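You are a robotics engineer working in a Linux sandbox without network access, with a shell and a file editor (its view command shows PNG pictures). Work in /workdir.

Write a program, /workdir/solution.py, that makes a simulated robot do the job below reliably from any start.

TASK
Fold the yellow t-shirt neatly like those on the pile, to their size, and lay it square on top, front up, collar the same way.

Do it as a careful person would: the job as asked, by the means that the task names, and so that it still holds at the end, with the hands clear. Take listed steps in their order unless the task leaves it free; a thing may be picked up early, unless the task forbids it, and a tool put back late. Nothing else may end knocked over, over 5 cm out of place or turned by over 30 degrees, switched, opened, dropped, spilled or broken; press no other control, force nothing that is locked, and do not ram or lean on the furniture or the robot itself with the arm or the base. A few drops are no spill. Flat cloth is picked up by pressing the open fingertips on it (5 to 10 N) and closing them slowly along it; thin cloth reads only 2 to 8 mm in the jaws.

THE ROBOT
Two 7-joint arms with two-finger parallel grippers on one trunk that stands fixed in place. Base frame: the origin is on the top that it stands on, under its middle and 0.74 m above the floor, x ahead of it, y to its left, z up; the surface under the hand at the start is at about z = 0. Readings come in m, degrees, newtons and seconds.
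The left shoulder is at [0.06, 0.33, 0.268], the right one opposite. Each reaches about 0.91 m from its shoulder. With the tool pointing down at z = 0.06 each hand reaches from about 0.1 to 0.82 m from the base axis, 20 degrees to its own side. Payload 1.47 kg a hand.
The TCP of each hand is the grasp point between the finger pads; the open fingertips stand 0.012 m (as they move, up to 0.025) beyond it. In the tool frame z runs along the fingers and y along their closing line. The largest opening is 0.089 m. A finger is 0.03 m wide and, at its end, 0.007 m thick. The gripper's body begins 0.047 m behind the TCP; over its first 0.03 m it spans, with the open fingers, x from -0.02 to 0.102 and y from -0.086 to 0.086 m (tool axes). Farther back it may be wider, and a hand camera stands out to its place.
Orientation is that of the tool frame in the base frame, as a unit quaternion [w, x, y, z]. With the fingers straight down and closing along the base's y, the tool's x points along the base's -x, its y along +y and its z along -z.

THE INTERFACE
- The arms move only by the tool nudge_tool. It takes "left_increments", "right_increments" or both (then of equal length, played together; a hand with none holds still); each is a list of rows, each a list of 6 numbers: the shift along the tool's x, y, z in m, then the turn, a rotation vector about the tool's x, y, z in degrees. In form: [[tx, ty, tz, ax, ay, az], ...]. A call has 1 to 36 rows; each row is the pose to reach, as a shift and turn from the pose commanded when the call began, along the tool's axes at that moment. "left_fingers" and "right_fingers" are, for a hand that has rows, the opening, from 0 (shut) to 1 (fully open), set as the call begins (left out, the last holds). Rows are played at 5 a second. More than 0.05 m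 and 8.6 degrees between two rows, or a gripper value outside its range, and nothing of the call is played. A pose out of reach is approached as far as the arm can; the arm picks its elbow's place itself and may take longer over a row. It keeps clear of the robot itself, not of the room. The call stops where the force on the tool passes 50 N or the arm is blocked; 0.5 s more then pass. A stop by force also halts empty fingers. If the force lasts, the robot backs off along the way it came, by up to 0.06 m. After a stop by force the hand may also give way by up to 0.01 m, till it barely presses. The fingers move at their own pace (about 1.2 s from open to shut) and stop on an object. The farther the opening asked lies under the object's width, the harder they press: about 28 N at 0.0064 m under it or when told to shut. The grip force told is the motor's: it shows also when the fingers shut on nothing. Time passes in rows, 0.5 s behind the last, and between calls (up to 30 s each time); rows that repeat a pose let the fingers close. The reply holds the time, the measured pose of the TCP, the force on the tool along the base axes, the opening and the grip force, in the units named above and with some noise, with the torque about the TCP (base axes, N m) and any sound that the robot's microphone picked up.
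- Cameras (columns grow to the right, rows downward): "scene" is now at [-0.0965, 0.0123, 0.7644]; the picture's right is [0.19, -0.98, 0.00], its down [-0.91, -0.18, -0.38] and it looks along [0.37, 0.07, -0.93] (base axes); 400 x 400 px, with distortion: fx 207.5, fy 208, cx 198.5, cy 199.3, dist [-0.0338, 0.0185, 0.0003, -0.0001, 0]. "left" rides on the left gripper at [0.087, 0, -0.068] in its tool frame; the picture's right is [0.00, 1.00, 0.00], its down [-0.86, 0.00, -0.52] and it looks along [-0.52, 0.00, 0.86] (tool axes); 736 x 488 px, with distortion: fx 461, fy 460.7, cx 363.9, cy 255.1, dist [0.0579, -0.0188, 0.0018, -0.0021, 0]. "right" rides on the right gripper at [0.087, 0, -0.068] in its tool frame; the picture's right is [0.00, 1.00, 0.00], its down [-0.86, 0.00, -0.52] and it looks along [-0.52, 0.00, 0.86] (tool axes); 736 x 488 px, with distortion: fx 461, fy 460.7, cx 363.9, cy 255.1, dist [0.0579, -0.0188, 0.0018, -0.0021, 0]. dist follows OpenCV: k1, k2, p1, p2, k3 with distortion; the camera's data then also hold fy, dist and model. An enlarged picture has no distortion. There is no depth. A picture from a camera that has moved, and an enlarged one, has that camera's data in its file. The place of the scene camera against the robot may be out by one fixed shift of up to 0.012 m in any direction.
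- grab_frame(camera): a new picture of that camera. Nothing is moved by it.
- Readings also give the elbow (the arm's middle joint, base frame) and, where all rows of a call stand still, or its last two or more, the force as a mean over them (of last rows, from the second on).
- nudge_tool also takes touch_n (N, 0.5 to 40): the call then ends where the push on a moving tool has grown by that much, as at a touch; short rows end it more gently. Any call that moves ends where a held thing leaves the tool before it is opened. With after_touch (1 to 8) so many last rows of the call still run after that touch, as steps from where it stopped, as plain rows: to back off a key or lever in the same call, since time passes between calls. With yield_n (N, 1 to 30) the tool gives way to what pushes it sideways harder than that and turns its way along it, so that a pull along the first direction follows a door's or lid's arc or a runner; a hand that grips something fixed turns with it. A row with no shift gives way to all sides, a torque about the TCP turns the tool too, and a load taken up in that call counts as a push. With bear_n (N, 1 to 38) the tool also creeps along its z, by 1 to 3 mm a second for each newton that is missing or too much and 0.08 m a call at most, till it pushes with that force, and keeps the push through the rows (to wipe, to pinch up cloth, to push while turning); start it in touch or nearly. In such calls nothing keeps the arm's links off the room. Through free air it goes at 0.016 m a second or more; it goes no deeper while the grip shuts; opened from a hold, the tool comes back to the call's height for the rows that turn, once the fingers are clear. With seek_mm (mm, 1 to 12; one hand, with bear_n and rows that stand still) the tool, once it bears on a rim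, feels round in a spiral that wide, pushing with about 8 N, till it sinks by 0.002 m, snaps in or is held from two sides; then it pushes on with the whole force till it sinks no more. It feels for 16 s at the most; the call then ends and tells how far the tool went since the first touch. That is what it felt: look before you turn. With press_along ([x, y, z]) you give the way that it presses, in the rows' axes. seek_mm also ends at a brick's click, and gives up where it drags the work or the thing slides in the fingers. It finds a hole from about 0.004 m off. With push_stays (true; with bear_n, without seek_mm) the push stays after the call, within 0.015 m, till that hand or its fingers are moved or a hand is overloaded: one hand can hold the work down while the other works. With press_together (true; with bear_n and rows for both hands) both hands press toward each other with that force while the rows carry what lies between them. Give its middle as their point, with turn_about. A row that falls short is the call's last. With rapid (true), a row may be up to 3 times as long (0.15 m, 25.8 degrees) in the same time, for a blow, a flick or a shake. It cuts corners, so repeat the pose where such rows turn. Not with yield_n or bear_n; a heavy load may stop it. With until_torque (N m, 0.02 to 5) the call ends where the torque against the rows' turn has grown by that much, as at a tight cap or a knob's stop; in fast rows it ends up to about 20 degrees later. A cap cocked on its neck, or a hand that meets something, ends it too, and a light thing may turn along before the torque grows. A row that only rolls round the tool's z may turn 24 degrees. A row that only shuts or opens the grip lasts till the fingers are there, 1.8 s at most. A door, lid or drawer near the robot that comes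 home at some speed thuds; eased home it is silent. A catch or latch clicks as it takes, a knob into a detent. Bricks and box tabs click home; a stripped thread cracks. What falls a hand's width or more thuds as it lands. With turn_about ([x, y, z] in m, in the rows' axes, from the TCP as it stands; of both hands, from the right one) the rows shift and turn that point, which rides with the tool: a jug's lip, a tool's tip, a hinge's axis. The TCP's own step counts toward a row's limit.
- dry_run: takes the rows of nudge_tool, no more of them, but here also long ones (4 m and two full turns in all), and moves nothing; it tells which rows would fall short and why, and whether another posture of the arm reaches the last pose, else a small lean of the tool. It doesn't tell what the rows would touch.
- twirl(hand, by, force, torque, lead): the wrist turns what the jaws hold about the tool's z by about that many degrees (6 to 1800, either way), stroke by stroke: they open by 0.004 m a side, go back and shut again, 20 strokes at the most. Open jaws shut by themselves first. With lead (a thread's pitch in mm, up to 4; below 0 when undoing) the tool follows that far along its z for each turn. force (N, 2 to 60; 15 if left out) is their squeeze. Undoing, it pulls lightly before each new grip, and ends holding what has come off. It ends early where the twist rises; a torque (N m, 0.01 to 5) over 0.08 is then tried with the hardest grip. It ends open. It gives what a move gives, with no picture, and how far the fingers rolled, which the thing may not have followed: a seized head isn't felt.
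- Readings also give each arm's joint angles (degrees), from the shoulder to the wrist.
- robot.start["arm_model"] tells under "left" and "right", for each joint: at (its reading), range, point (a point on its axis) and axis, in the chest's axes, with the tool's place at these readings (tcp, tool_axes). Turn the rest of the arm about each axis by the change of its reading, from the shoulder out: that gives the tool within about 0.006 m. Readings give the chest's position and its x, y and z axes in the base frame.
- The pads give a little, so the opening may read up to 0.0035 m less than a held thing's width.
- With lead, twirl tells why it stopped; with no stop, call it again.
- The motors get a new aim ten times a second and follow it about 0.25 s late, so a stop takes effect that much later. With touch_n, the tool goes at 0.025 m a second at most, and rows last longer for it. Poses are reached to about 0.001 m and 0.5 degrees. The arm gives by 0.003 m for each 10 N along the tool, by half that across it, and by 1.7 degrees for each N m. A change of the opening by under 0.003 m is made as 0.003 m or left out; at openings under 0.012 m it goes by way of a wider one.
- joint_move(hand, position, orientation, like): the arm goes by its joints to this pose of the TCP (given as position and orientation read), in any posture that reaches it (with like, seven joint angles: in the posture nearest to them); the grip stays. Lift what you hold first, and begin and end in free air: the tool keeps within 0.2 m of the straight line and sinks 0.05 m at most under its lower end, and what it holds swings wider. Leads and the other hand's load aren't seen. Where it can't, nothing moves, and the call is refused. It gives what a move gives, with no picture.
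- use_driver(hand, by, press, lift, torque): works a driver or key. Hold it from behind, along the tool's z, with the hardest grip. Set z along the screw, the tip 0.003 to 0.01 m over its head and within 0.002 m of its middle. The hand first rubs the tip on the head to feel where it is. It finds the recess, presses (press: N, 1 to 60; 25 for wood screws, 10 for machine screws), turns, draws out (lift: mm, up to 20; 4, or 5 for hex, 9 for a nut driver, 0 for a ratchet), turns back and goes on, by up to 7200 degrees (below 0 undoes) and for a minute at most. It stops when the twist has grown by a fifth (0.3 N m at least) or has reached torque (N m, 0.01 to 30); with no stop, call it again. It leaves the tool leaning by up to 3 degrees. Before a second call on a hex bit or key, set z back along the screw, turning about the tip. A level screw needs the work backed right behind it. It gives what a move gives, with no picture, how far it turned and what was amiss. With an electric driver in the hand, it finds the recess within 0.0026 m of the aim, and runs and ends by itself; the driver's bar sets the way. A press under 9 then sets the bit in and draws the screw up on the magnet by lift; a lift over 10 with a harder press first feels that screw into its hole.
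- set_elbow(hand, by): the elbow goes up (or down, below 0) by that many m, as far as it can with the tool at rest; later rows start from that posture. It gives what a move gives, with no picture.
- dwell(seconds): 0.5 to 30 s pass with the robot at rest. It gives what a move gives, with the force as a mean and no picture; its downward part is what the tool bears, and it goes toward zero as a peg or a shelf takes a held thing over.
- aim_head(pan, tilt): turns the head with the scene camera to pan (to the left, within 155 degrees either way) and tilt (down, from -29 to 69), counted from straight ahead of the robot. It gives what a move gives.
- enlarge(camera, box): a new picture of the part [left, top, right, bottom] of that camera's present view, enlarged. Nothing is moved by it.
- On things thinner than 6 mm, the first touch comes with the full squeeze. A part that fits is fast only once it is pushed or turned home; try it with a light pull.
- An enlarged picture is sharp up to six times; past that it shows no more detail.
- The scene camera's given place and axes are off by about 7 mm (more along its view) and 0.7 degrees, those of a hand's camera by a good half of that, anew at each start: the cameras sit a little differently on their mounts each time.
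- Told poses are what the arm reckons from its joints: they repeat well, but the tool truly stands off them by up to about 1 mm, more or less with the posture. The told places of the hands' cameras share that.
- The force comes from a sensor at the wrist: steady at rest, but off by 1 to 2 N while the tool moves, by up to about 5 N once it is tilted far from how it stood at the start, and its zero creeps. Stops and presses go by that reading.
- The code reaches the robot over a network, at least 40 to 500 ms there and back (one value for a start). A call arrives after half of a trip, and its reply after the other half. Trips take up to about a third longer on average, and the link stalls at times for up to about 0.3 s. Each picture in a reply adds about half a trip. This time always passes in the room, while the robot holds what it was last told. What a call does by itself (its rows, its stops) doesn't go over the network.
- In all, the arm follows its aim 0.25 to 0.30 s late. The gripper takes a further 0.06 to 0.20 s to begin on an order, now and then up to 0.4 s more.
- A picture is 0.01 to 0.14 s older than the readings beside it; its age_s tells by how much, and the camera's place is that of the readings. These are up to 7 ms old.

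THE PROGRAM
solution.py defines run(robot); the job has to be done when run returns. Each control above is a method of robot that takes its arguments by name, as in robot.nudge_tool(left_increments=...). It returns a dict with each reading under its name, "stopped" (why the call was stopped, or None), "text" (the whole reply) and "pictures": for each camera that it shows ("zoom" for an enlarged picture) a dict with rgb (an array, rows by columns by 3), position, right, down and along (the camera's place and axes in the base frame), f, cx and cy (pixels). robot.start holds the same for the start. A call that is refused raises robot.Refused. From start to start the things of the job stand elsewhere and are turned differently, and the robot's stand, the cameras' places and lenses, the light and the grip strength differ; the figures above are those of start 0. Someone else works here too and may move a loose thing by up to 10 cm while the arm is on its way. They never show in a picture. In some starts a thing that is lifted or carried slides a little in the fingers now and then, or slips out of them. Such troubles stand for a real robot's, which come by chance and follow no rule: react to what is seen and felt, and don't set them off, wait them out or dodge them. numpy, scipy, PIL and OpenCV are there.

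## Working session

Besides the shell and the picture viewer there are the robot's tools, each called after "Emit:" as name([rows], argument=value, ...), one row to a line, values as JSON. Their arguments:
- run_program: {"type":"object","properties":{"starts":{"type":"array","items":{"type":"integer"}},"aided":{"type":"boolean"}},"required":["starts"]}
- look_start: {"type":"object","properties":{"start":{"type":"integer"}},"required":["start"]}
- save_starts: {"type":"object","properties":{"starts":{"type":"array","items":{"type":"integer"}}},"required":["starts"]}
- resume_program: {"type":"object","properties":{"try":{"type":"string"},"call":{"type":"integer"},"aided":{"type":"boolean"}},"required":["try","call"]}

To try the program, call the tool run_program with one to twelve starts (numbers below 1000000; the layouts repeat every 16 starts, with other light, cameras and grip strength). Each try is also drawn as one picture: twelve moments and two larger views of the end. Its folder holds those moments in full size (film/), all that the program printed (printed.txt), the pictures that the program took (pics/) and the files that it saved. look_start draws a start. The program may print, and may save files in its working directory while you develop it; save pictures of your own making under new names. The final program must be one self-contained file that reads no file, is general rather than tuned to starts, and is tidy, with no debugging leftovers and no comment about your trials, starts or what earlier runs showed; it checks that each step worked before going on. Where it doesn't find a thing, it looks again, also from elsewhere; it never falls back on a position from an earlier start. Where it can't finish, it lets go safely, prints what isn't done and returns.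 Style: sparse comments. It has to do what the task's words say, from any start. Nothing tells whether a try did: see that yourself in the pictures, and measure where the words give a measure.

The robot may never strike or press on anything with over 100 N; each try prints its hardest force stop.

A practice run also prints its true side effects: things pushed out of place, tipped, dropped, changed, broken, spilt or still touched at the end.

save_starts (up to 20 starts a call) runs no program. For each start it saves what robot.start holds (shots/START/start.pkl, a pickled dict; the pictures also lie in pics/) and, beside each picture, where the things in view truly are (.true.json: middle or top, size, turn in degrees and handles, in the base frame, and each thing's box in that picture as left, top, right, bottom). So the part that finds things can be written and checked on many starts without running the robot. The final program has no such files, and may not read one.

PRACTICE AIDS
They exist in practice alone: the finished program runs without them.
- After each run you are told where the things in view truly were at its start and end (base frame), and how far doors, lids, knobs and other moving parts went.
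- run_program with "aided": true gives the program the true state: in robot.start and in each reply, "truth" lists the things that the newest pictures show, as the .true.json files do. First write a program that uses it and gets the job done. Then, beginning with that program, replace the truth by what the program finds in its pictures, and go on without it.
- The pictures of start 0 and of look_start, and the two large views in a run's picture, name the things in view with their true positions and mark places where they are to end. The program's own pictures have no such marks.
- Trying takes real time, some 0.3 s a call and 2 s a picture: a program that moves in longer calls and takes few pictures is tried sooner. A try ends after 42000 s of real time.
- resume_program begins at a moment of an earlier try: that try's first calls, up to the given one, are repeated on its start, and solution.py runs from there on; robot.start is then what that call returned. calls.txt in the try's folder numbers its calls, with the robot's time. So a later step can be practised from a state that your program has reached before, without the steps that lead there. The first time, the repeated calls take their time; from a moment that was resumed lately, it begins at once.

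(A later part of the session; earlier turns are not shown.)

```bash
cd /workdir; cat dev/p3.py
```

```text
CLOTH_TOP, PILE_TOP, PACKET_TOP = 0.008, 0.042, 0.06
LENGTH = 0.435          # of the shirt, from its neck to its hem
HULL = 0.162            # from the neck down to the hull of the printed boat
SAIL_SLANT = 10.0       # the larger sail stands to one side of the mast
# Half of the flat shirt's outline: across from its middle line, and down from its neck.
HALF_SHIRT = np.array([(0.054, 0), (0.13, 0.04), (0.215, 0.085), (0.185, 0.175), (0.157, 0.18), (0.157, LENGTH)])
SHIRT = np.vstack([HALF_SHIRT, HALF_SHIRT[::-1] * (-1, 1)])
STRIP = np.array([(0.054, 0), (0.085, 0.02), (0.085, LENGTH), (-0.085, LENGTH), (-0.085, 0.02), (-0.054, 0)])
SQUARE = np.array([(1, 1), (1, -1), (-1, -1), (-1, 1)])
BOTH = np.array([1, -1])


class Frame:
    """Places on a shirt: across to the left of its collar's direction, and down from its neck."""

    def __init__(self, neck, heading):
        self.neck, self.heading = np.asarray(neck, float), np.asarray(heading, float)
        self.up = unit(heading)
        self.across = left_of(self.up)

    def __getitem__(self, index):
        return Frame(self.neck[index], self.heading[index])

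    def at(self, across, down):
        return self.neck + np.asarray(across)[..., None] * self.across - np.asarray(down)[..., None] * self.up

    def local(self, points):
        return dot(points - self.neck, self.across), dot(self.neck - points, self.up)


class Pile(Frame):
    def __init__(self, neck, heading, width, length):
        super().__init__(neck, heading)
        self.width, self.length = width, length
        self.corners = self.at(SQUARE[:, 0] * width / 2, (1 + SQUARE[:, 1]) * length / 2)


def yellow(colour):
    return (colour[..., 1] < -0.28) & (colour[..., 0] > -0.1)


def blue(colour):
    return (colour[..., 1] > 0.35) & (colour[..., 0] < -0.25) & (colour[..., 1] + 0.35 * colour[..., 0] > 0.2)


def red(colour):
    return colour[..., 0] > 0.4


def white(colour):
    return (colour[..., 1] > 0.05) & (colour[..., 2] > 0.05) & (colour[..., 0] > -0.22)


def bare(colour):
    return np.all(abs(colour - (0, 0, -0.2)) < (0.08, 0.1, 0.45), -1)


def find_boat(grid, colour, mask):
    """The rough frame of a shirt whose print shows, or None."""
    hull = largest(opened(red(colour) & mask, 1))
    if hull.sum() * grid.cell ** 2 < 4e-4:
        return None
    middle = grid.xy[hull].mean(0)
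    sails = opened(white(colour) & mask & (norm(grid.xy - middle) < 0.08), 1)
    if sails.sum() * grid.cell ** 2 < 6e-4:
        return None
    heading = angle(grid.xy[sails].mean(0) - middle) + SAIL_SLANT
    return Frame(middle + HULL * unit(heading), heading)


class Cloth:
    """The yellow shirt as seen from above."""

    def __init__(self, grid, mask, boat=None):
        self.grid, self.mask, self.boat = grid, mask, boat
        self.points = grid.xy[mask]
        self.outline = grid.outline(mask)
        self.centre, self.area = self.points.mean(0), mask.sum() * grid.cell ** 2
        self.distance = grid.cell * (ndimage.distance_transform_edt(~mask) - ndimage.distance_transform_edt(mask))

    def inward(self, point, reach=0.03):
        way = self.points[norm(self.points - point) < reach].mean(0) - point
        return way / norm(way)

    def farthest(self, way):
        return self.outline[np.argmax(self.outline @ way)]

    def ends(self):
        rim = self.outline[::2]
        return rim[list(np.unravel_index(np.argmax(norm(rim[:, None] - rim)), (len(rim),) * 2))]

    def gaps(self, points):
        """How far the points lie outside the outline; negative inside."""
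        return self.grid.read(self.distance, points)

    def reach(self, starts, way):
        """How far the cloth goes on from each start."""
        steps = np.arange(0, 0.5, 0.001)
        return steps[np.argmax(self.gaps(starts[..., None, :] + steps[:, None] * way) > 0, -1)]

    def edge(self, starts, way, inset=0):
        return starts + (self.reach(starts, way) - inset)[..., None] * way

    def sides(self, frame, downs):
        """How far it reaches to the left and to the right of the frame's middle line."""
        return np.array([self.reach(frame.at(0, downs), side * frame.across) for side in BOTH])

    def fit(self, guess, shape):
        """The frame near the guess in which the shape lies best on the outline."""
        rim = np.concatenate(np.linspace(shape, np.roll(shape, -1, 0), 6, endpoint=False)).T
        fits = [optimize.least_squares(lambda x: self.gaps(Frame(x[:2], x[2]).at(*rim)),
                                       [*(guess.at(0, HULL) + HULL * unit(heading)), heading],
                                       loss="soft_l1", f_scale=0.005, x_scale=(0.01, 0.01, 3))
                for heading in guess.heading + np.array([0, -12, 12])]
        x = min(fits, key=lambda fit: fit.cost).x
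        return Frame(x[:2], x[2])

    def collar(self, frame):
        """The middle between the collar's two tips, as (across, down)."""
        across, down = frame.local(self.outline)
        tips = [np.argmin(np.where(abs(side * across - 0.05) < 0.035, down - 0.2 * side * across, 1)) for side in BOTH]
        return across[tips].mean(), down[tips].mean()

    def squared(self, guess, shape, downs):
        """The frame midway between the sides, with its neck at the collar's end."""
        frame = self.fit(guess, shape)
        left, right = self.sides(frame, downs)
        slope, shift = stats.siegelslopes((left - right) / 2, downs)
        frame = Frame(frame.at(shift, 0), frame.heading - np.degrees(slope))
        return Frame(frame.at(0, self.collar(frame)[1]), frame.heading)

    def off_middle(self, frame):
        return frame.local(self.boat.at(0, HULL))[0] if self.boat else 0.0

    def as_flat(self, guess):
        """Its frame as a spread shirt, and how far it is from lying flat: under 1 is good."""
        downs = np.linspace(0.23, 0.38, 7)
        frame = self.squared(guess, SHIRT, downs)
        lengths = [self.reach(frame.at(0.09 * BOTH, 0.2), way * frame.up) for way in BOTH]
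        flaws = [(self.sides(frame, downs) - 0.157) / 0.028, (lengths[0] - 0.175) / 0.025, (lengths[1] + 0.2 - LENGTH) / 0.03,
                 self.off_middle(frame) / 0.016]
        return frame, np.array([np.max(np.abs(flaw)) for flaw in flaws])

    def as_strip(self, guess, width):
        """Its frame with the sides tucked under, and how far it is from a neat strip: under 1 is good."""
        downs = np.linspace(0.06, 0.39, 12)
        frame = self.squared(guess, STRIP, downs)
        sides = self.sides(frame, downs)
        across, down = frame.local(self.outline)
        flaws = [(sides.sum(0).mean() - width) / 0.022, (abs(across).max() - sides.mean()) / 0.025, (down.max() - LENGTH) / 0.03,
                 self.off_middle(frame) / 0.022]
        return frame, np.abs(flaws)

    def as_packet(self, pile):
        """How far it is from lying neatly on the pile: under 1 is good."""
        across, down = pile.local(self.outline)
        sides = np.median(self.sides(pile, np.linspace(0.05, 0.19, 8)), 1)
        widest = np.array([across.max(), -across.min()])
        misses = [*(sides - pile.width / 2), *(widest - pile.width / 2), *(widest - sides), down.min(), down.max() - pile.length]
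        return np.abs([*np.divide(misses, 0.028), wrap(self.boat.heading - pile.heading) / 20 if self.boat else 9])


class Eyes:
    """Finds the pile and the shirt."""

    def __init__(self, arms, wood):
        self.arms, self.wood = arms, wood
        self.fix = np.zeros(6)
        self.scene = None

    def grab(self):
        return corrected(self.arms.call("grab_frame", camera="scene")["pictures"]["scene"], self.fix)

    def look(self):
        self.scene = self.grab()

    def zoom(self, points):
        uv = project(self.scene, points)
        limit = np.array(self.scene["rgb"].shape[1::-1]) - 1
        half = np.clip(np.ptp(uv, axis=0).max() / 2, 33, limit.min() / 2)
        middle = np.clip((uv.min(0) + uv.max(0)) / 2, half, limit - half)
        box = [int(v) for v in (*(middle - half), *(middle + half))]
        return corrected(self.arms.call("enlarge", camera="scene", box=box)["pictures"]["zoom"], self.fix)

    def colours(self, picture, grid, z):
        return tint(sample(picture, joined(grid.xy, z))) - self.wood

    def patch(self, test, z):
        """The largest patch on the table that passes the test, on a coarse raster."""
        grid = Grid(self.arms.table.mean(0), 0.8, 0.005)
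        return grid, largest(closed(opened(test(self.colours(self.scene, grid, z)) & grid.draw(self.arms.table), 1), 4))

    def close_up(self, test, z):
        """A fine raster round that patch, and its colours."""
        coarse, patch = self.patch(test, z)
        if patch.sum() * coarse.cell ** 2 < 0.008:
            raise Trouble(f"the {test.__name__} shirt is not in sight")
        low, high = coarse.xy[patch].min(0) - 0.04, coarse.xy[patch].max(0) + 0.04
        grid = Grid((low + high) / 2, max(high - low) / 2, 0.0015)
        hull = coarse.outline(cv2.dilate(patch.astype(np.uint8), disc(8)))
        return grid, self.colours(self.zoom(joined(hull, z)), grid, z)

    def moved(self, test, z):
        """Whether a new picture shows the bare table where that patch was."""
        grid, patch = self.patch(test, z)
        return opened(patch & bare(self.colours(self.grab(), grid, z)), 2).sum() * grid.cell ** 2 > 0.0012

    def pile(self):
        grid, colour = self.close_up(blue, PILE_TOP - 0.006)
        top = ndimage.binary_fill_holes(largest(opened(blue(colour), 2)))
        boat = find_boat(grid, colour, cv2.erode(top.astype(np.uint8), disc(10)) > 0)
        if not boat:
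            raise Trouble("the front of the pile's top shirt is hidden")
        rim = grid.outline(top)

        def box(heading):
            across, down = Frame((0, 0), heading).local(rim)
            return np.percentile(across, [4, 96]) + (-0.006, 0.006), np.percentile(down, [0.5, 96]) + (-0.005, 0.005)

        heading = min(boat.heading + np.arange(-15, 15, 0.5), key=lambda h: np.prod(np.ptp(box(h), axis=1)))
        across, down = box(heading)
        return Pile(Frame((0, 0), heading).at(across.mean(), down[0]), wrap(heading), np.ptp(across), np.ptp(down))

    def cloth(self, z):
        grid, colour = self.close_up(yellow, z)
        plain = opened(yellow(colour) & grid.draw(self.arms.table), 1)
        printed = closed(plain, 20) & (red(colour) | blue(colour) | white(colour))
        mask = ndimage.binary_fill_holes(largest(closed(plain | opened(printed, 2), 3)))
        return Cloth(grid, mask, find_boat(grid, colour, mask))

    def carved(self, cloth, hand):
        """Takes away what the hand's camera shows to be bare table, so that raised folds do not widen the outline."""
        rgb = sample(self.arms.call("grab_frame", camera=hand)["pictures"][hand], joined(cloth.grid.xy, 0.004))
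        colour, lit = tint(rgb), rgb.max(-1) > 50
        if (lit & ~cloth.mask).sum() < 1000:
            return cloth
        colour -= np.median(colour[lit & ~cloth.mask], 0)
        table = lit & np.all(abs(colour - (0, 0, -0.25)) < (0.12, 0.2, 0.5), -1)
        table = cv2.erode(largest(opened(table, 2)).astype(np.uint8), disc(2)) > 0
        return Cloth(cloth.grid, largest(opened(cloth.mask & ~table, 2)))


# A line is [x, y, z of the middle between the fingertips, turn, width].
# At a turn of 0 the left hand is straight to the left of the right one.

def line_between(left, right, z):
    return joined((left + right) / 2, z, wrap(angle(left - right) - 90), norm(left - right))


def tips_of(line):
    half = line[..., 4:] / 2 * unit(line[..., 3] + 90)
    return {hand: joined(line[..., :2] + SIDE[hand] * half, line[..., 2]) for hand in HANDS}


def lines_along(frame, facing, width, path):
    """Lines across the frame at each (down, z). With a facing of 1, the left hand is on the frame's left."""
    return [joined(frame.at(0, down), z, wrap(frame.heading + 90 * (facing - 1)), width) for down, z in path]


def within_twist(hand, tips, heading):
    way = azimuth(hand, tips)
    return way + np.clip(heading - way, -MAX_TWIST, MAX_TWIST)


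def poses_on(line, offsets, toes):
    """The hands' poses on a line: turned against it by the offsets, with the fingers leaning inward by the toes."""
    poses = {}
    for (hand, tips), toe in zip(tips_of(line).items(), toes):
        heading = within_twist(hand, tips, offsets[hand] + line[..., 3])
        poses[hand] = joined(tips, heading, *toe * unit(line[..., 3] - 90 * SIDE[hand]).T)
    return poses


def toes_of(poses, turn):
    return np.array([dot(poses[hand][..., 4:], unit(turn - 90 * SIDE[hand])).mean() for hand in HANDS])


def cramp(hand, tips):
    """How much too near the robot the fingertips are for the elbow to stay in front."""
    own, other, post = (norm(tips[..., :2] - at) for at in (BASE[hand], BASE[hand] * (1, -1), 0))
    return (0.02 * over(own - 0.6) + 0.25 * over(0.31 - own) + over(0.27 - own)
            + 0.1 * over(0.32 - other) + over(0.26 - other) + 0.1 * over(0.22 - post))


def grips(table, lines, skew=0):
    """The four ways to pinch at the first line, and what each costs on all lines.

    A way is each hand's heading against the line's turn. With no skew, the jaws close across the line.
    """
    offsets, cost = {}, 0
    for k, line in enumerate(lines):
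        line, poses, down = line[..., None, :], {}, k in (0, len(lines) - 1)
        for (hand, tips), flips in zip(tips_of(line).items(), ([0, 0, 180, 180], [0, 180, 0, 180])):
            if k == 0:
                way = azimuth(hand, tips) - line[..., 3]
                offsets[hand] = way + wrap(90 + skew + np.array(flips) - way)
            heading = offsets[hand] + line[..., 3]
            pose = poses[hand] = upright(hand, tips, within_twist(hand, tips, heading))
            lean, uneven = norm(pose[..., 4:]), abs(dot(pose[..., 4:], left_of(unit(heading))))
            cost = cost + cramp(hand, tips) + 1e-4 * lean + 2e-3 * over(lean - (12 if k == 0 else 30)) + 5e-5 * over(abs(heading - azimuth(hand, tips)) - 130)
            cost = cost + (5e-4 + 1.5e-3 * down) * abs(pose[..., 3] - heading) + 1e-3 * down * uneven
        turn = abs(line[..., 3])
        cost = cost + faults(table, poses, over(0.165 - line[..., 4])).sum(-1) + 2e-4 * over(turn - 60) + 3e-3 * over(turn - 90)
    return offsets, cost


def least_cost(table, *lines, skew=0):
    return grips(table, lines, skew)[1].min(-1)


def crowding(table, pile, points):
    """How far cloth at these points would come too near the table's edge, the pile or the robot."""
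    posts = np.array([BASE["left"], BASE["right"], (0.02, 0)])
    rooms = np.min([inside(table, points), -inside(pile.corners, points) - 0.01,
                    np.minimum(points[..., 0] - 0.04, norm(points[..., None, :] - posts).min(-1) - 0.07)], -1)
    return np.tensordot((2, 4, 2), over(0.012 - rooms), 1) + 0.15 * over(0.05 - rooms.min(0))


def placements(table, pile, footprint, hands):
    """Frames in which the footprint (across, down) fits on the table and the hands end clear of the pile, and their costs."""
    rim = np.concatenate(np.linspace(footprint, np.roll(footprint, -1, 0), 3, endpoint=False))
    points = np.concatenate([rim, (rim[::3] + footprint.mean(0)) / 2, [footprint.mean(0)]])
    x, y, heading = np.mgrid[0.06:0.8:0.02, -0.6:0.61:0.02, -180:180:10].reshape(3, -1)
    frames = Frame(joined(x[:, None], y), heading)
    frames = frames[inside(table, frames.neck) > 0]
    cost = crowding(table, pile, frames[:, None].at(*points.T))
    cost += 4 * over(0.035 + inside(pile.corners, frames[:, None].at(*hands))).max(-1)
    best = np.argsort(cost)[:max(np.sum(cost < 0.02), 2500)]
    return frames[best], cost[best]


class Lay:
    """A way to lay held cloth down: the hands' path as (down, z), and the frames in which it may be run.

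    A frame's neck is where the hands end, and its heading is the way they travel.
    The sequel tells what each frame will cost in the next step.
    """

    def __init__(self, table, path, width, frames, costs, sequel=None, skew=0):
        self.table, self.path, self.width, self.sequel, self.skew = table, path, width, sequel, skew
        self.frames, self.costs = frames, costs

    def best(self, facing, start=None):
        """The cheapest plan with this facing, from a pinch at the start line if there is one."""
        keep = np.flatnonzero(abs(wrap(self.frames.heading + 90 * (facing - 1))) <= 110)[:4000]
        if not len(keep):
            return None
        lines = lines_along(self.frames[keep], facing, self.width, [self.path[k] for k in (0, 2, -1)])
        start = lines[0] if start is None else start
        offsets, cost = grips(self.table, [start, (start + lines[0]) / 2, *lines], self.skew)
        shift = lines[0] - start
        cost = cost + (self.costs[keep] + 0.01 * norm(shift[:, :2]) + 3e-5 * abs(shift[:, 3]))[:, None]
        short = np.argsort(cost.min(-1))[:1200]
        keep, cost = keep[short], cost[short]
        if self.sequel:
            cost = cost + self.sequel(self.frames[keep])[:, None]
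        row, way = np.unravel_index(np.argmin(cost), cost.shape)
        return Plan(cost[row, way], start, {hand: offsets[hand][..., way] for hand in HANDS}, self.frames[keep[row]], facing, self.path)

    def plan(self, spots, lead):
        """The best plan to pinch at two spots. The side of them to which lead points goes ahead."""
        starts = [line_between(*ends, 0) for ends in (spots, spots[::-1])]
        plans = [self.best(np.sign(dot(lead, unit(start[3]))), start) for start in starts if abs(start[3]) <= 120]
        if not any(plans):
            raise Trouble("the hands cannot lay the cloth from there")
        return min(filter(None, plans), key=lambda plan: plan.cost)


class Plan:
    """Where the hands pinch and how they are turned, and the frame in which they then lay the cloth."""

    def __init__(self, cost, line, offsets, frame, facing, path):
        self.cost, self.line, self.offsets = cost, line, offsets
        self.frame, self.facing, self.path = frame, facing, path

    def lines(self, width):
        return lines_along(self.frame, self.facing, width, self.path)
```

```bash
cd /workdir; cat dev/p4.py dev/p5.py dev/p6.py
```

```text
class Worker:
    """What the hands do with cloth, whatever the step."""

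    def __init__(self, robot):
        table, wood = find_table(robot.start["pictures"]["scene"])
        self.arms = Arms(robot, table)
        self.eyes = Eyes(self.arms, wood)
        self.pile = None
        self.held = {}
        self.refuge = None

    @property
    def table(self):
        return self.arms.table

    def go(self, goals, **options):
        self.check_arrival(goals, self.arms.move(goals, **options))

    def check_arrival(self, goals, stopped):
        miss = max(norm(self.arms.pose(hand)[:3] - way[-1][:3]) for hand, way in goals.items())
        if miss > 0.02:
            raise Trouble(f"a hand fell short by {miss:.2f} m: {stopped}")

    def travel(self, poses):
        """Moves the empty hands one after the other, first the one that has room."""
        def blocked(hand):
            return faults(self.table, {**self.arms.poses(), hand: poses[hand]})[-1]

        for hand in sorted(poses, key=blocked):
            if norm((self.arms.pose(hand) - poses[hand]) * (1, 1, 1, 1e-3, 1e-3, 1e-3)) > 0.005:
                self.check_arrival({hand: [poses[hand]]}, self.arms.travel(hand, poses[hand]))

    def park(self, opening=None):
        """Takes the hands up and out of the camera's way."""
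        lifted, parked = {}, {}
        for hand, pose in self.arms.poses().items():
            ways = -SIDE[hand] * np.arange(0, 60, 5)
            spots = BASE[hand] + 0.34 * unit(ways)
            best = np.argmax(np.minimum(inside(self.table, spots), 0.15))
            pointing = axes(pose)[2]
            pose[:3] += pointing * over(0.15 - pose[2]) / min(pointing[2], -0.7)
            lifted[hand] = [pose]
            parked[hand] = joined(spots[best], 0.33, np.clip(pose[3], ways[best] - 90, ways[best] + 90), 0, 0)
        self.arms.move(lifted, opening=opening)
        self.travel(parked)

    def set_up(self):
        """Finds the table, and the scene camera's true place from where it sees the fingertips."""
        self.arms.call("aim_head", pan=0, tilt=60)
        self.park(opening=0)
        self.eyes.look()
        eye, middle, sightings = self.eyes.scene["position"][:2], self.table.mean(0), []
        for x, y in ((0.46, 0.28), (0.24, 0.13), (0.42, 0.12)):
            goals = {}
            for hand in HANDS:
                spots = np.linspace((x, SIDE[hand] * y), middle, 20)
                spot = spots[np.argmax(np.minimum(inside(self.table, spots), 0.16))]
                goals[hand] = [joined(spot, 0.14, angle(spot - eye), *(-25 * unit(angle(spot - eye))))]
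            self.arms.move(goals)
            for pose in self.arms.poses().values():
                picture = self.eyes.zoom(pose[None, :3])
                *points, match = find_tips(picture, pose)
                if match > 0.85:
                    sightings.append((picture, *points))
            if len(sightings) >= 4:
                break
        self.eyes.fix = camera_fix(sightings)
        self.park(opening=OPEN)
        self.eyes.look()
        self.arms.table, self.eyes.wood = find_table(self.eyes.scene)

    def look_behind(self, cloth):
        """Looks back at the cloth from its far side with a hand's camera."""
        way = angle(cloth.centre - self.eyes.scene["position"][:2])
        views = [(hand, upright(hand, joined(cloth.centre + 0.12 * unit(way + turn), 0.27), way + turn), turn)
                 for hand in HANDS for turn in (0, -30, 30)]
        hand, pose, _ = min(views, key=lambda v: faults(self.table, {v[0]: v[1]}).sum() + 1e-4 * abs(v[2])
                            + 1e-3 * norm(v[1][4:]) + 0.01 * norm(v[1][:2] - BASE[v[0]]))
        self.travel({hand: pose})
        return self.eyes.carved(cloth, hand)

    def press_and_shut(self, hands, force):
        for _ in range(9):
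            self.arms.stay(hands, 4, bear_n=force)
            if min(self.arms.force(hand)[2] for hand in hands) > 0.6 * force:
                break
        for _ in range(3):
            self.arms.stay(hands, 1, 0, bear_n=force)
            if max(map(self.arms.width, hands)) < 0.01:
                break

    def pinch(self, plan, z, opening, least, force=6, bends=(0, 0), toes=(0, 0), retry=(0, 0)):
        """Presses the open fingertips on the cloth and shuts them, again where they hold less than the least."""
        arms = self.arms
        ways = {}
        for hand, pose in poses_on(plan.line, plan.offsets, toes).items():
            floor = z + PACKET_TOP * (inside(self.pile.corners, pose[:2]) > -0.012)
            hover = np.interp(norm(pose[:2] - BASE[hand]), (0.27, 0.36), (0.22, 0.11))      # a folded arm arrives with its elbow askew
            ways[hand] = joined(pose[:2], floor + np.linspace(hover, 0, 4), pose[3] + bends[HANDS.index(hand)], *pose[4:])
        ways = eased(self.table, ways, {}, level=True)
        low = {hand: way[-1] for hand, way in ways.items()}
        self.travel({hand: way[0] for hand, way in ways.items()})
        self.go({hand: [low[hand]] for hand in HANDS}, opening=opening, level=True, step=0.02)
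        if self.eyes.moved(yellow, CLOTH_TOP):
            raise Trouble("the shirt has moved")
        self.press_and_shut(HANDS, force)
        thin = [hand for hand in HANDS if arms.width(hand) < least]
        if thin:
            arms.stay(thin, 1, opening + 0.005, bear_n=2)
            arms.move({hand: [low[hand] + (0, 0, 0.01, 0, 0, 0), low[hand] + (*retry, 0, 0, 0, 0)] for hand in thin}, step=0.02)
            self.press_and_shut(thin, force + 2)
        self.held = {hand: pose[3] - self.line()[3] for hand, pose in arms.poses().items()}
        self.refuge = self.line()
        self.check_hold()

    def line(self):
        left, right = self.arms.poses().values()
        return line_between(left[:2], right[:2], (left[2] + right[2]) / 2)

    def check_hold(self):
        if any(self.arms.width(hand) < 0.001 for hand in self.held):
            raise Trouble("the cloth is not in the fingers")

    def through(self, lines, toes=(0, 0)):
        """The hands' goals for taking the held cloth through the lines, with the fingers leaning inward by the toes."""
        keys = np.vstack([self.line(), *lines])
        keys = np.concatenate([np.linspace(a, b, 2 + int(abs(b[3] - a[3]) / 6.4))[1:] for a, b in zip(keys, keys[1:])])
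        return poses_on(keys, self.held, toes)

    def carry(self, lines, toes=(0, 0), step=0.035):
        self.go(self.through(lines, toes), step=step, stiff=any(toes))
        self.check_hold()

    def lift(self, toward, line, toes=(0, 0)):
        """Peels the held cloth off the table toward a point, and takes it to the line."""
        now = self.line()
        self.carry([joined(toward, line[2], *now[3:]), joined(line[:4], now[4])], toes)

    def tauten(self, most, step):
        """Draws the hands apart till the cloth pulls on them. Returns their distance."""
        apart = most / 2 * unit(self.line()[3] + 90)
        self.arms.move({hand: [pose + (*(SIDE[hand] * apart), 0, 0, 0, 0)] for hand, pose in self.arms.poses().items()},
                       step=step, touch_n=2.5)
        self.check_hold()
        return self.line()[4]

    def let_go(self, away=(0, 0, 0), opening=0.05):
        self.held = {}
        self.arms.stay(HANDS, 1, opening)
        if np.any(away):
            self.arms.move({hand: [pose + (*away, 0, 0, 0)] for hand, pose in self.arms.poses().items()}, step=0.012)

    def pat(self, offsets, lines):
        """Presses the fingertips lightly on the cloth at each line."""
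        for line in lines:
            now, goals = self.arms.poses(), poses_on(line, offsets, (0, 0))
            self.arms.move({hand: [joined(pose[:2], line[2] + 0.05, *pose[3:]) for pose in (now[hand], goals[hand])] for hand in HANDS})
            self.arms.move({hand: [goal] for hand, goal in goals.items()}, step=0.007, touch_n=10)

    def put_down(self):
        """Lowers what hangs from the hands where it came from, and takes them clear. Returns whether they had moved the cloth."""
        now = self.line()
        moved = bool(self.held) and norm(now[:3] - self.refuge[:3]) > 0.02
        if moved and now[2] > 0.08:
            self.arms.move(self.through([joined(self.refuge[:2], z, self.refuge[3], now[4]) for z in (now[2], self.refuge[2] + 0.06)]))
        self.let_go()
        self.park()
        return moved


HANG = 0.395            # of the shirt below the hands, held by its hem or shoulders
TUCK_BITE, STACK_BITE = 0.04, 0.06      # the jaws' opening before they pinch
SWELL = 0.023           # by which the strip widens as it is folded in half
TOE = 7                 # fingers that point inward keep the tucked sides shut while the strip hangs
MAX_BEND = 12
HEAP_AREA = 0.06        # a shirt that covers less of the table is a heap
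MAX_STEPS, REFOLD_STEPS = 14, 6

# The hands' paths as they lay the cloth: how far they have still to go, and their height.
CUFFS_PATH = [(0.26, 0.35), (0.27, 0.285), (0.13, 0.215), (0.02, 0.13), (0, 0.02)]
FLAT_PATH = [(HANG + 0.035, HANG + 0.065), (HANG + 0.04, HANG + 0.015), (HANG - 0.02, HANG - 0.03), (0.04, 0.035), (0, 0.018)]
PATS = [(down, PILE_TOP + 0.004) for down in (0.075, 0.04, 0.005)]


def tuck_path(panel):
    return [(panel - 0.18, panel + 0.19), (panel - 0.058, panel + 0.065), (panel + 0.03, panel - 0.005),
            (panel - 0.03, panel - 0.025), (0.04, 0.04), (0, 0.014)]


def stack_path(drop):
    return [(drop - 0.01, PILE_TOP + drop + 0.06), (drop + 0.01, PILE_TOP + drop + 0.01), (drop - 0.04, PILE_TOP + drop - 0.025),
            (0.03, PILE_TOP + 0.038), (0, PILE_TOP + 0.021)]


class Job(Worker):
    """The steps of the job. Each returns the frame in which it has left the shirt."""

    @property
    def panel(self):
        """From the pinch for the first side fold to the second one."""
        return self.pile.width - SWELL - 0.015

    @property
    def fold(self):
        """From the neck down to the cross fold."""
        return self.pile.length + 0.0085

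    def stack_lay(self):
        drop = self.fold - STACK_BITE / 2
        return Lay(self.table, stack_path(drop), 0.14, Frame([self.pile.at(0, drop - 0.003)], [self.pile.heading + 180]), np.zeros(1))

    def tuck_lays(self):
        """The lays for a shirt held along its left and along its right side."""
        half = np.array([(0.195, -0.025), (0.225, 0.005), (0.225, 0.14), (0.195, 0.17)])
        footprint = np.vstack([half, half[::-1] * (-1, 1)])
        room = placements(self.table, self.pile, footprint, (0.19 * BOTH, -0.06))
        stack = self.stack_lay()

        def stacking(frames, side):
            ends, costs = (frames.at(0, -0.015), frames.at(0, 0.125)), []
            for order in BOTH:
                start, lay = line_between(*ends[::order], 0.015), lines_along(stack.frames, -order * side, stack.width, stack.path[::2])
                costs.append(least_cost(self.table, start, *lay) + 5 * least_cost(self.table, start))
            return np.min(costs, 0)

        return {side: Lay(self.table, tuck_path(self.panel), 0.37, *room, lambda frames, side=side: stacking(frames, side))
                for side in BOTH}

    def spread(self, cloth):
        """Lifts a heap by its two farthest ends, which are the sleeves as a rule, and draws it out."""
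        cloth = self.look_behind(cloth)
        ends = cloth.ends()
        inward = np.array([cloth.inward(end) for end in ends])

        def hem_pinch(frames):
            corners = frames.at(0.125, 0.19), frames.at(-0.125, 0.19)
            return np.min([least_cost(self.table, line_between(*corners[::order], 0), skew=90) for order in BOTH], 0)

        footprint = np.array([(0.21, -0.03), (0.15, 0.26), (-0.15, 0.26), (-0.21, -0.03)])
        room = placements(self.table, self.pile, footprint, (0.21 * BOTH, -0.02))
        spots = ends + np.linspace(0.015, 0.03, 6)[:, None, None] * inward
        spots = spots[np.argmin(np.maximum(inside(self.pile.corners, spots), -0.026), 0), [0, 1]]
        plan = Lay(self.table, CUFFS_PATH, 0.41, *room, hem_pinch).plan(spots, self.pile.up)
        bends = [np.clip(wrap(angle(inward[np.argmin(norm(ends - tips[:2]))]) - plan.line[3] - 90, 180), -25, 25)
                 for tips in tips_of(plan.line).values()]
        self.pinch(plan, 0.012, 0.03, 0.0025, bends=bends)
        self.held = plan.offsets
        self.lift(plan.line[:2], plan.lines(plan.line[4])[0])
        width = self.tauten(0.52 - plan.line[4], 0.045)
        self.carry(plan.lines(width - 0.01))
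        self.let_go()
        return Frame(plan.frame.at(0, 0.22 - LENGTH), plan.frame.heading)

    def lay_flat(self, spots, lead, toward, by_hem):
        """Hangs the shirt by its hem or its shoulders and lays it out where its sides can be tucked under."""
        def shirt(frames):
            return Frame(frames.at(0, HANG if by_hem else HANG - LENGTH), frames.heading + 180 * by_hem)

        tucks = [(side, lay.best(facing)) for side, lay in self.tuck_lays().items() for facing in BOTH]

        def tucking(frames):
            costs = []
            for side, tuck in tucks:
                if tuck:
                    edge = Frame(shirt(frames).at(side * self.panel / 2, 0.225), shirt(frames).heading + 90 * side)
                    start, first = lines_along(edge, tuck.facing, 0.37, [(0, 0)])[0], tuck.lines(0.37)[0]
                    costs.append(tuck.cost + least_cost(self.table, start, (start + first) / 2, first))
            return np.min(costs, 0)

        footprint = SHIRT + (0, 0.04) * (SHIRT[:, 1:] == LENGTH) + (0, HANG - LENGTH)
        if by_hem:
            footprint = (0, HANG) - SHIRT + (0, 0.035) * (SHIRT[:, 1:] == 0)
        room = placements(self.table, self.pile, footprint, (0.14 * BOTH, 0))
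        plan = Lay(self.table, FLAT_PATH, norm(spots[0] - spots[1]), *room, tucking, skew=90 * by_hem).plan(spots, lead)
        inward, width = toward - spots.mean(0), plan.line[4]
        self.pinch(plan, 0.012, 0.04 if by_hem else 0.03, 0.0032, retry=0.008 * inward / norm(inward))
        self.lift(toward, plan.lines(width)[0])
        if width < 0.21:
            width = self.tauten(0.25 - width, 0.006)
        self.carry(plan.lines(width), step=0.025)
        self.let_go()
        return shirt(plan.frame)

    def by_hem(self, cloth, frame):
        corners = np.array([cloth.farthest(0.7 * side * frame.across - frame.up) for side in BOTH])
        hem = Frame(corners.mean(0), angle(corners[0] - corners[1]) - 90)
        spots = cloth.edge(hem.at(BOTH * (norm(corners[0] - corners[1]) / 2 - 0.032), -0.08), -hem.up, 0.028)
        return self.lay_flat(spots, -hem.up, hem.at(0, -0.15), True)

    def by_shoulders(self, cloth, frame, turn_over=False):
        """Pinches beside the collar where the shirt is folded, so that the sleeves can drop out."""
        across = np.clip(cloth.sides(frame, 0.15).mean() - 0.035, 0.065, 0.1)
        spots = cloth.edge(frame.at(cloth.collar(frame)[0] + across * BOTH, 0.15), frame.up, 0.014)
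        return self.lay_flat(spots, -frame.up if turn_over else frame.up, frame.at(0, 0.17), False)

    def tuck(self, cloth, frame):
        """Hangs the shirt along one side fold, and lays it down in an S so that both sides end underneath."""
        choices = []
        collar = np.clip(cloth.collar(frame)[0], -0.018, 0.018)
        for side, lay in self.tuck_lays().items():
            spots = np.array([cloth.edge(frame.at(side * self.panel / 2 + shift, 0.2), way * frame.up, 0.026)
                              for way, shift in zip(BOTH, (collar, 0))])
            try:
                choices.append((lay.plan(spots, side * frame.across), side, frame.local(spots.mean(0))[1]))
            except Trouble:
                continue
        if not choices:
            raise Trouble("the hands cannot tuck the sides under from there")
        plan, side, middle = min(choices, key=lambda choice: choice[0].cost)
        self.pinch(plan, 0.012, TUCK_BITE, 0.0032)
        self.lift(plan.line[:2] - 0.15 * side * frame.across, plan.lines(plan.line[4])[0])
        self.carry(plan.lines(self.tauten(0.04, 0.003)), step=0.02)
        self.let_go(away=(*(0.04 * plan.frame.up), 0.006), opening=0.025)
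        return Frame(plan.frame.at(-side * middle, (self.panel - TUCK_BITE) / 2), plan.frame.heading - 90 * side)

    def stack(self, cloth, frame):
        """Lifts the strip at its middle, so that it folds in half, and lays it on the pile."""
        rims = np.array([cloth.edge(frame.at(0, self.fold), side * frame.across) for side in BOTH])
        inset = min(0.022, (norm(rims[0] - rims[1]) - 0.13) / 2)
        plan = self.stack_lay().plan(rims - np.outer(BOTH, inset * frame.across), -frame.up)
        lines = np.array(plan.lines(plan.line[4]))
        hanging = eased(self.table, poses_on(lines, plan.offsets, (TOE, TOE)), {}, stiff=True)
        bends = [np.mean(hanging[hand][:, 3] - lines[:, 3]) - plan.offsets[hand] for hand in HANDS]
        self.pinch(plan, 0.016, STACK_BITE, 0.006, force=8, bends=np.clip(bends, -MAX_BEND, MAX_BEND),
                   toes=np.clip(toes_of(hanging, lines[0, 3]) - TOE, 0, MAX_BEND))
        width, toes = self.line()[4], over(toes_of(self.arms.poses(), plan.line[3])) + TOE
        self.lift(plan.line[:2], plan.lines(width)[0], toes)
        self.arms.stay(HANDS, 3)
        if self.eyes.moved(blue, PILE_TOP):
            self.carry([joined(plan.line[:2], self.line()[2], plan.line[3], width)], toes)
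            self.eyes.look()
            self.pile = self.eyes.pile()
            plan.frame = self.stack_lay().frames[0]
        self.carry(plan.lines(width), toes, step=0.02)
        self.let_go(away=(*(0.025 * plan.frame.up), 0.02), opening=0.032)
        self.pat(plan.offsets, lines_along(plan.frame, plan.facing, width, PATS))
        return self.pile

    def look(self, height):
        """Finds the pile and the shirt, turning the head where they are not in sight."""
        for pan in (25, -25, 0):
            self.eyes.look()
            try:
                cloth = self.eyes.cloth(height)
                if not self.pile or inside(self.pile.corners, cloth.points).max() < 0.01:
                    self.pile = self.eyes.pile()
                return cloth
            except Trouble as trouble:
                missing = trouble
                self.arms.call("aim_head", pan=pan, tilt=60)
        raise missing

    def next_step(self, cloth, last, frame):
        """Chooses a step from how the shirt lies and from the last step. Returns it and its arguments."""
        if last == self.spread:
            return self.by_hem, cloth, frame
        if cloth.boat and last == self.tuck:
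            strip, flaws = cloth.as_strip(cloth.boat, self.pile.width - SWELL)
            if flaws.max() < 1:
                return self.stack, cloth, strip
        if cloth.boat and last in (self.tuck, self.stack):
            return self.by_shoulders, cloth, frame
        if cloth.area < HEAP_AREA or not (cloth.boat or frame):
            return self.spread, cloth
        frame, flaws = cloth.as_flat(cloth.boat or frame)
        if flaws.max() < 1:
            return (self.tuck, cloth, frame) if cloth.boat else (self.by_shoulders, cloth, frame, True)
        return self.by_hem if last == self.by_shoulders else self.by_shoulders, cloth, frame

    def work(self):
        """Takes step after step, each chosen from a new look, till the shirt lies on the pile."""
        self.set_up()
        last = frame = None
        failures = 0
        for steps_left in range(MAX_STEPS, -1, -1):
            stacked = last == self.stack
            cloth = self.look(PACKET_TOP if stacked else CLOTH_TOP)
            if stacked and cloth.as_packet(self.pile).max() < 1:
                return
            if steps_left < (REFOLD_STEPS if stacked else 1):
                raise Trouble("the shirt does not lie neatly folded on the pile")
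            step, *args = self.next_step(cloth, last, frame) if failures < 2 else (self.spread, cloth)
            try:
                last, frame, failures = step, step(*args), 0
                self.park()
            except (Trouble, self.arms.robot.Refused) as trouble:
                print(f"{step.__name__} did not work: {trouble}")
                failures += 1
                if self.put_down():
                    last = frame = None


def run(robot):
    job = Job(robot)
    try:
        job.work()
        print("The shirt lies folded on the pile.")
    except (Trouble, robot.Refused) as trouble:
        print(f"Not done: {trouble}")
        if job.held:
            job.put_down()
```

```bash
cd /workdir; cat dev/log.py dev/mock.py dev/mockall.sh dev/build.sh dev/endpics.py; nproc
```

```text
_look, _next, _run = Job.look, Job.next_step, run
def look(w, height):
    name, frame = getattr(w, "_last", None), getattr(w, "_frame", None)
    if time.time() - _T0 > 15000: raise Trouble("experiment out of time")
    if GHOST and name:
        g = Grid(frame.at(0, 0.2), 0.4, 0.0015)
        shape = {"spread": np.array([(.21, .19), (.15, .435), (-.15, .435), (-.21, .19)]), "tuck": STRIP, "stack": np.minimum(STRIP, 0.23)}.get(name, SHIRT)
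        if name == "by_shoulders" and w._narrow: shape = SHIRT * (0.75, 1)
        return Cloth(g, g.draw(frame.at(*shape.T)), frame)
    cloth = (w.mock_look() if GHOST else _look(w, height))
    keep(w, TAGS.get(name, "start" if name is None else name), w.eyes.shirt, cloth, pile=(w.pile.neck, w.pile.heading, w.pile.width, w.pile.length), frame=None if frame is None else (frame.neck, frame.heading))
    if name == "stack": log("FLAWS packet", _packet(cloth, w.pile)); end(w)
    elif cloth.boat and name: log("FLAWS flat", cloth.as_flat(cloth.boat)[1], "strip", cloth.as_strip(cloth.boat, w.pile.width - SWELL)[1])
    return cloth
Job.look = look
_packet = Cloth.as_packet
def traced(name):
    f = getattr(Job, name)
    def step(w, *a):
        log("STEP", name); w._narrow = getattr(w, "_last", None) in ("tuck", "stack"); w._now = name
        try:
            frame = f(w, *a)
        except Exception as e:
            log("TROUBLE", name, repr(e)); w._last = "failed " + name; raise
        w._last, w._frame = name, frame
        DATA.setdefault('frames', []).append((name, frame.neck, frame.heading))
        return frame
    step.__name__ = name
    setattr(Job, name, step)
for _n in ("spread", "by_hem", "by_shoulders", "tuck", "stack"): traced(_n)
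def run(robot):
    try:
        _run(robot)
    except Exception as e:
        log(traceback.format_exc()); print("crashed", e)
    finally:
        pickle.dump(DATA, open("data.pkl", "wb"))
import sys,pickle,os
os.chdir('/workdir/dev'); FLOOR=0.0
src=''.join(open(f).read() for f in ('p1.py','p2.py','p3.py','p4.py','p5.py','p6.py','dbg.py',sys.argv[1],'ghost.py'))
L=pickle.load(open('layouts.pkl','rb')); os.chdir('/tmp'); exec(compile(src,'sol','exec'))
class Robot:
    class Refused(Exception): pass
    def __init__(s,n):
        s.start=pickle.load(open(f'/workdir/shots/{n}/start.pkl','rb')); s.start.setdefault('stopped',None); s.s=dict(s.start)
        s.start['truth']=[L[n]['Y']]; s.tw={h:SIDE[h]*s.s[h+'_joint angles'][6] for h in HANDS}
    def aim_head(s,**k): return s.s
    def joint_move(s,hand,position,orientation,like):
        s.s=dict(s.s); s.s[hand+'_position']=position; s.s[hand+'_orientation']=orientation; s.s[hand+'_joint angles']=like; s.s['time_s']+=3.5
        return s.s
    def nudge_tool(s,**k):
        s.s=dict(s.s); a=Arms(s,None); a.state=s.s
        for h in HANDS:
            rows=k.get(h+'_increments')
            if not rows: continue
            assert len(rows)<=36
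            p,R=a.frame(h); lp,lR=p,R; head=a.pose(h)[3]
            for r in rows:
                q,Q=p+R.apply(r[:3]),R*Rotation.from_rotvec(r[3:],degrees=True)
                assert norm(q-lp)<=0.05 and np.degrees((lR.inv()*Q).magnitude())<=8.6,(norm(q-lp),np.degrees((lR.inv()*Q).magnitude()))
                lp,lR=q,Q; head+=wrap(angle(Q.apply([1,0,0]))-head)
            x,y,z,w=Q.as_quat(); s.s[h+'_position']=q; s.s[h+'_orientation']=[w,x,y,z]; s.s[h+'_joint angles']=[0]*6+[SIDE[h]*(head-azimuth(h,q))]; n=len(rows)
        s.s['time_s']+=0.2*n+0.7
        return s.s
Arms.swivel=lambda s,h:0.0
for n in map(int,sys.argv[2:]):
    l=L[n]; _LOG=open(f'/tmp/mock{n}.txt','w'); t0=time.time()
    def set_up(w):
        w.arms.table=l['table']; w.park(); w.eyes.scene={'position':np.array([-.083,0,.77])}; w.eyes.last=w.eyes.shirt=None
    def look(w):
        w.pile=Pile(l['pile']+0.1145*unit(l['p']),l['p'],0.189,0.229); c=np.array(l['Y']['centre'][:2]); a,b=(np.array(p[:2]) for p in l['Y']['own_corners'][2:])
        e=unit(angle(b-a)+10); g=Grid(c,0.2,0.0015); return Cloth(g,g.draw(np.array([c+.12*e,c+.09*left_of(e),c-.125*e,c-.09*left_of(e)])),None)
    Worker.set_up=set_up; Job.mock_look=look; Eyes.carved=lambda s,c,h:c
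    CALLS.clear(); DATA["frames"]=[]; r=Robot(n); run(r); pickle.dump(DATA['frames'],open(f'/tmp/frames{n}.pkl','wb')); _LOG.close(); txt=open(f'/tmp/mock{n}.txt').read()
    print(n,'sim %.0f cpu %.0f'%(r.s['time_s'],time.time()-t0)); lines=txt.splitlines()
    for i,x in enumerate(lines):
        if 'PLAN' in x or 'STEP' in x: print('  ',x,end='' if 'STEP' in x else '\n')
        if 'FAULTS' in x: print('  ',x,lines[i+1][:50])
    worst=max((norm(a.pose(h)[4:]),h,i) for i,c in enumerate(CALLS) for a in [Arms(r,None)] if not setattr(a,"state",c[2]) for h in HANDS); print("   WORST lean %.0f %s %d"%worst)
    C=CALLS; k=max(i for i,c in enumerate(C) if c[1].get('left_fingers')==0); s=''
    for c in C[k:]:
        if c[0]!='nudge_tool': continue
        a=Arms(r,None); a.state=c[2]; q=np.array(list(a.poses().values())); a=(q[0,:2]-q[1,:2]); a/=norm(a); up=-left_of(a); yaw=wrap(q[:,3]-angle(a),180)
        s+='|z%.2f o %d %d b %d %d y %d %d'%(q[0,2],q[0,4:]@a,-q[1,4:]@a,*(q[:,4:]@up),*yaw)
        if c[1].get('left_fingers'): break
    print('   LEANS',s)
    if 'Traceback' in txt: print(txt[txt.index('Traceback'):])
cd /workdir/dev; (python3 mock.py $1 0 1 2 3 4 5 6 7 > /tmp/a.txt 2>&1 &  python3 mock.py $1 8 9 10 11 12 13 14 15 > /tmp/b.txt 2>&1; wait); cat /tmp/a.txt /tmp/b.txt | cut -c1-330
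cd /workdir/dev; (cat p1.py p2.py p3.py p4.py p5.py p6.py dbg.py $1; echo "GHOST = False") > ../solution.py; python3 -c "import ast;ast.parse(open('/workdir/solution.py').read())"
"""endpics.py RUN: the last zoom pictures in the frame of the seen pile"""
import sys,pickle,glob,json,cv2,numpy as np
exec(''.join(open('/workdir/dev/'+f).read() for f in ('p1.py','p2.py','p3.py')))
S=460; ims=[]
for d in sorted(glob.glob('/workdir/runs/'+sys.argv[1]+'_*')):
    D=pickle.load(open(d+'/data.pkl','rb'))
    L=[l for l in D['looks'] if 'pile' in l][-1]
    zs=sorted(glob.glob(d+'/pics/*_zoom.json'))
    f=zs[-3] if 'not in sight' in open(d+'/printed.txt').read() else zs[-1]
    cam={k:np.array(v) for k,v in json.load(open(f)).items()}; cam['rgb']=cv2.imread(f[:-4]+'png')[...,::-1].copy()
    cam=corrected(cam,L['fix']); P=Pile(*L['pile'])
    half=0.16;c=0.115
    t=np.linspace(-half,half,S); U,V=np.meshgrid(-t,t+c)
    im=sample(cam,joined(P.at(U,V),0.062)).copy()
    px=lambda u,v:(int((half-u)/2/half*S),int((v-c+half)/2/half*S))
    cv2.rectangle(im,px(0.0945,0),px(-0.0945,0.229),(255,0,0),1)
    cv2.putText(im,d[-3:]+' %.3f %.3f'%(P.width,P.length),(3,14),0,0.5,(255,0,0),1); ims.append(im)
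cols=4; ims+=[0*ims[0]]*(-len(ims)%cols)
cv2.imwrite('/tmp/m.png',np.vstack([np.hstack(ims[i:i+cols]) for i in range(0,len(ims),cols)])[...,::-1])
2
```

```bash
cd /workdir; python3 dev/endpics.py 020; tail -30 /tmp/a.txt | cut -c1-300; ls runs/020_start147 runs/020_start147/film | head -40
```

```text
['slip']
The shirt lies folded on the pile.
5 sim 132 cpu 61
   STEP spread   PLAN cost 0.006 [ 0.355  0.058  0.    28.069  0.213] {'left': -89, 'right': -90} [ 0.28 -0.24] -160.0 -1.0 crowd 0.000 cpu 1.4
   STEP by_hem   PLAN cost 0.446 [ 0.462 -0.174  0.    19.885  0.236] {'left': 0, 'right': 0} [ 0.48 -0.28] -60.0 1.0 crowd 0.005 cpu 2.0
   STEP tuck   PLAN cost 0.421 [ 0.329 -0.169  0.    29.845  0.374] {'left': -90, 'right': 90} [ 0.34 -0.14] -130.0 -1.0 crowd 0.000 cpu 2.3
   PLAN cost 0.419 [ 0.46  -0.093  0.    29.845  0.375] {'left': -89, 'right': 89} [ 0.46 -0.12] 40.0 1.0 crowd 0.000 cpu 2.7
   STEP stack   PLAN cost 0.413 [  0.426  -0.166   0.    -49.988   0.13 ] {'left': 90, 'right': -90} [0.404 0.409] 29.0 1.0 crowd 0.000 cpu 0.0
   WORST lean 31 left 54
   LEANS |z0.02 o 0 0 b 0 0 y 0 0|z0.31 o -7 -7 b -3 0 y 0 0|z0.31 o -7 -7 b -12 0 y 0 0|z0.31 o -7 -7 b -24 0 y 0 0|z0.31 o -6 -7 b -30 0 y 0 0|z0.06 o -6 -7 b 0 13 y 0 0|z0.06 o -6 -7 b 0 13 y 0 0
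[None]
The shirt lies folded on the pile.
6 sim 130 cpu 29
   STEP spread   PLAN cost 0.054 [ 0.296 -0.147  0.    85.427  0.214] {'left': -89, 'right': -89} [0.56 0.06] 50.0 1.0 crowd 0.002 cpu 1.6
   STEP by_hem   PLAN cost 0.096 [ 0.436 -0.088  0.    50.048  0.237] {'left': 0, 'right': 0} [0.26 0.1 ] 140.0 -1.0 crowd 0.005 cpu 1.8
   STEP tuck   PLAN cost 0.070 [ 0.44   0.047  0.    50.102  0.373] {'left': -90, 'right': -89} [0.48 0.  ] 60.0 1.0 crowd 0.000 cpu 1.9
   PLAN cost 0.063 [ 0.343 -0.068  0.    50.101  0.376] {'left': -90, 'right': -89} [ 0.46 -0.16] -120.0 -1.0 crowd 0.001 cpu 1.9
   STEP stack   PLAN cost 0.072 [  0.475  -0.105   0.    -29.955   0.13 ] {'left': -90, 'right': -90} [ 0.335 -0.435] 211.0 -1.0 crowd 0.000 cpu 0.0
   WORST lean 35 left 20
   LEANS |z0.02 o -14 -11 b 0 0 y 0 0|z0.31 o -21 -18 b 0 0 y 0 0|z0.06 o -21 -18 b 0 0 y 0 0|z0.06 o -21 -18 b 0 0 y 0 0
[None]
The shirt lies folded on the pile.
7 sim 134 cpu 24
   STEP spread   PLAN cost 0.037 [ 0.198 -0.092  0.    69.957  0.214] {'left': -90, 'right': -90} [0.52 0.08] 50.0 1.0 crowd 0.005 cpu 1.7
   STEP by_hem   PLAN cost 0.277 [ 0.396 -0.068  0.    50.048  0.237] {'left': 0, 'right': 0} [0.26 0.2 ] 130.0 -1.0 crowd 0.023 cpu 1.9
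   STEP tuck   PLAN cost 0.185 [ 0.428  0.117  0.    40.034  0.375] {'left': -89, 'right': -90} [0.52 0.  ] 60.0 1.0 crowd 0.000 cpu 1.8
   PLAN cost 0.236 [ 0.313  0.02   0.    40.034  0.374] {'left': -89, 'right': -90} [ 0.46 -0.14] -120.0 -1.0 crowd 0.000 cpu 1.6
   STEP stack   PLAN cost 0.164 [  0.48   -0.041   0.    -29.955   0.13 ] {'left': -90, 'right': -89} [ 0.336 -0.407] 243.0 -1.0 crowd 0.000 cpu 0.0
   WORST lean 27 left 22
   LEANS |z0.02 o -12 -13 b 0 0 y 2 -1|z0.31 o -19 -20 b 0 0 y 2 -1|z0.31 o -19 -20 b 0 0 y 2 -1|z0.06 o -19 -20 b -11 0 y 2 -1|z0.06 o -19 -20 b -11 0 y 2 -1
runs/020_start147:
calls.txt
data.pkl
film
film.png
log.txt
pics
printed.txt
solution.py

runs/020_start147/film:
00_0s.png
01_31s.png
02_81s.png
03_132s.png
04_181s.png
05_242s.png
06_324s.png
07_396s.png
08_457s.png
09_547s.png
10_610s.png
11_652s.png
```

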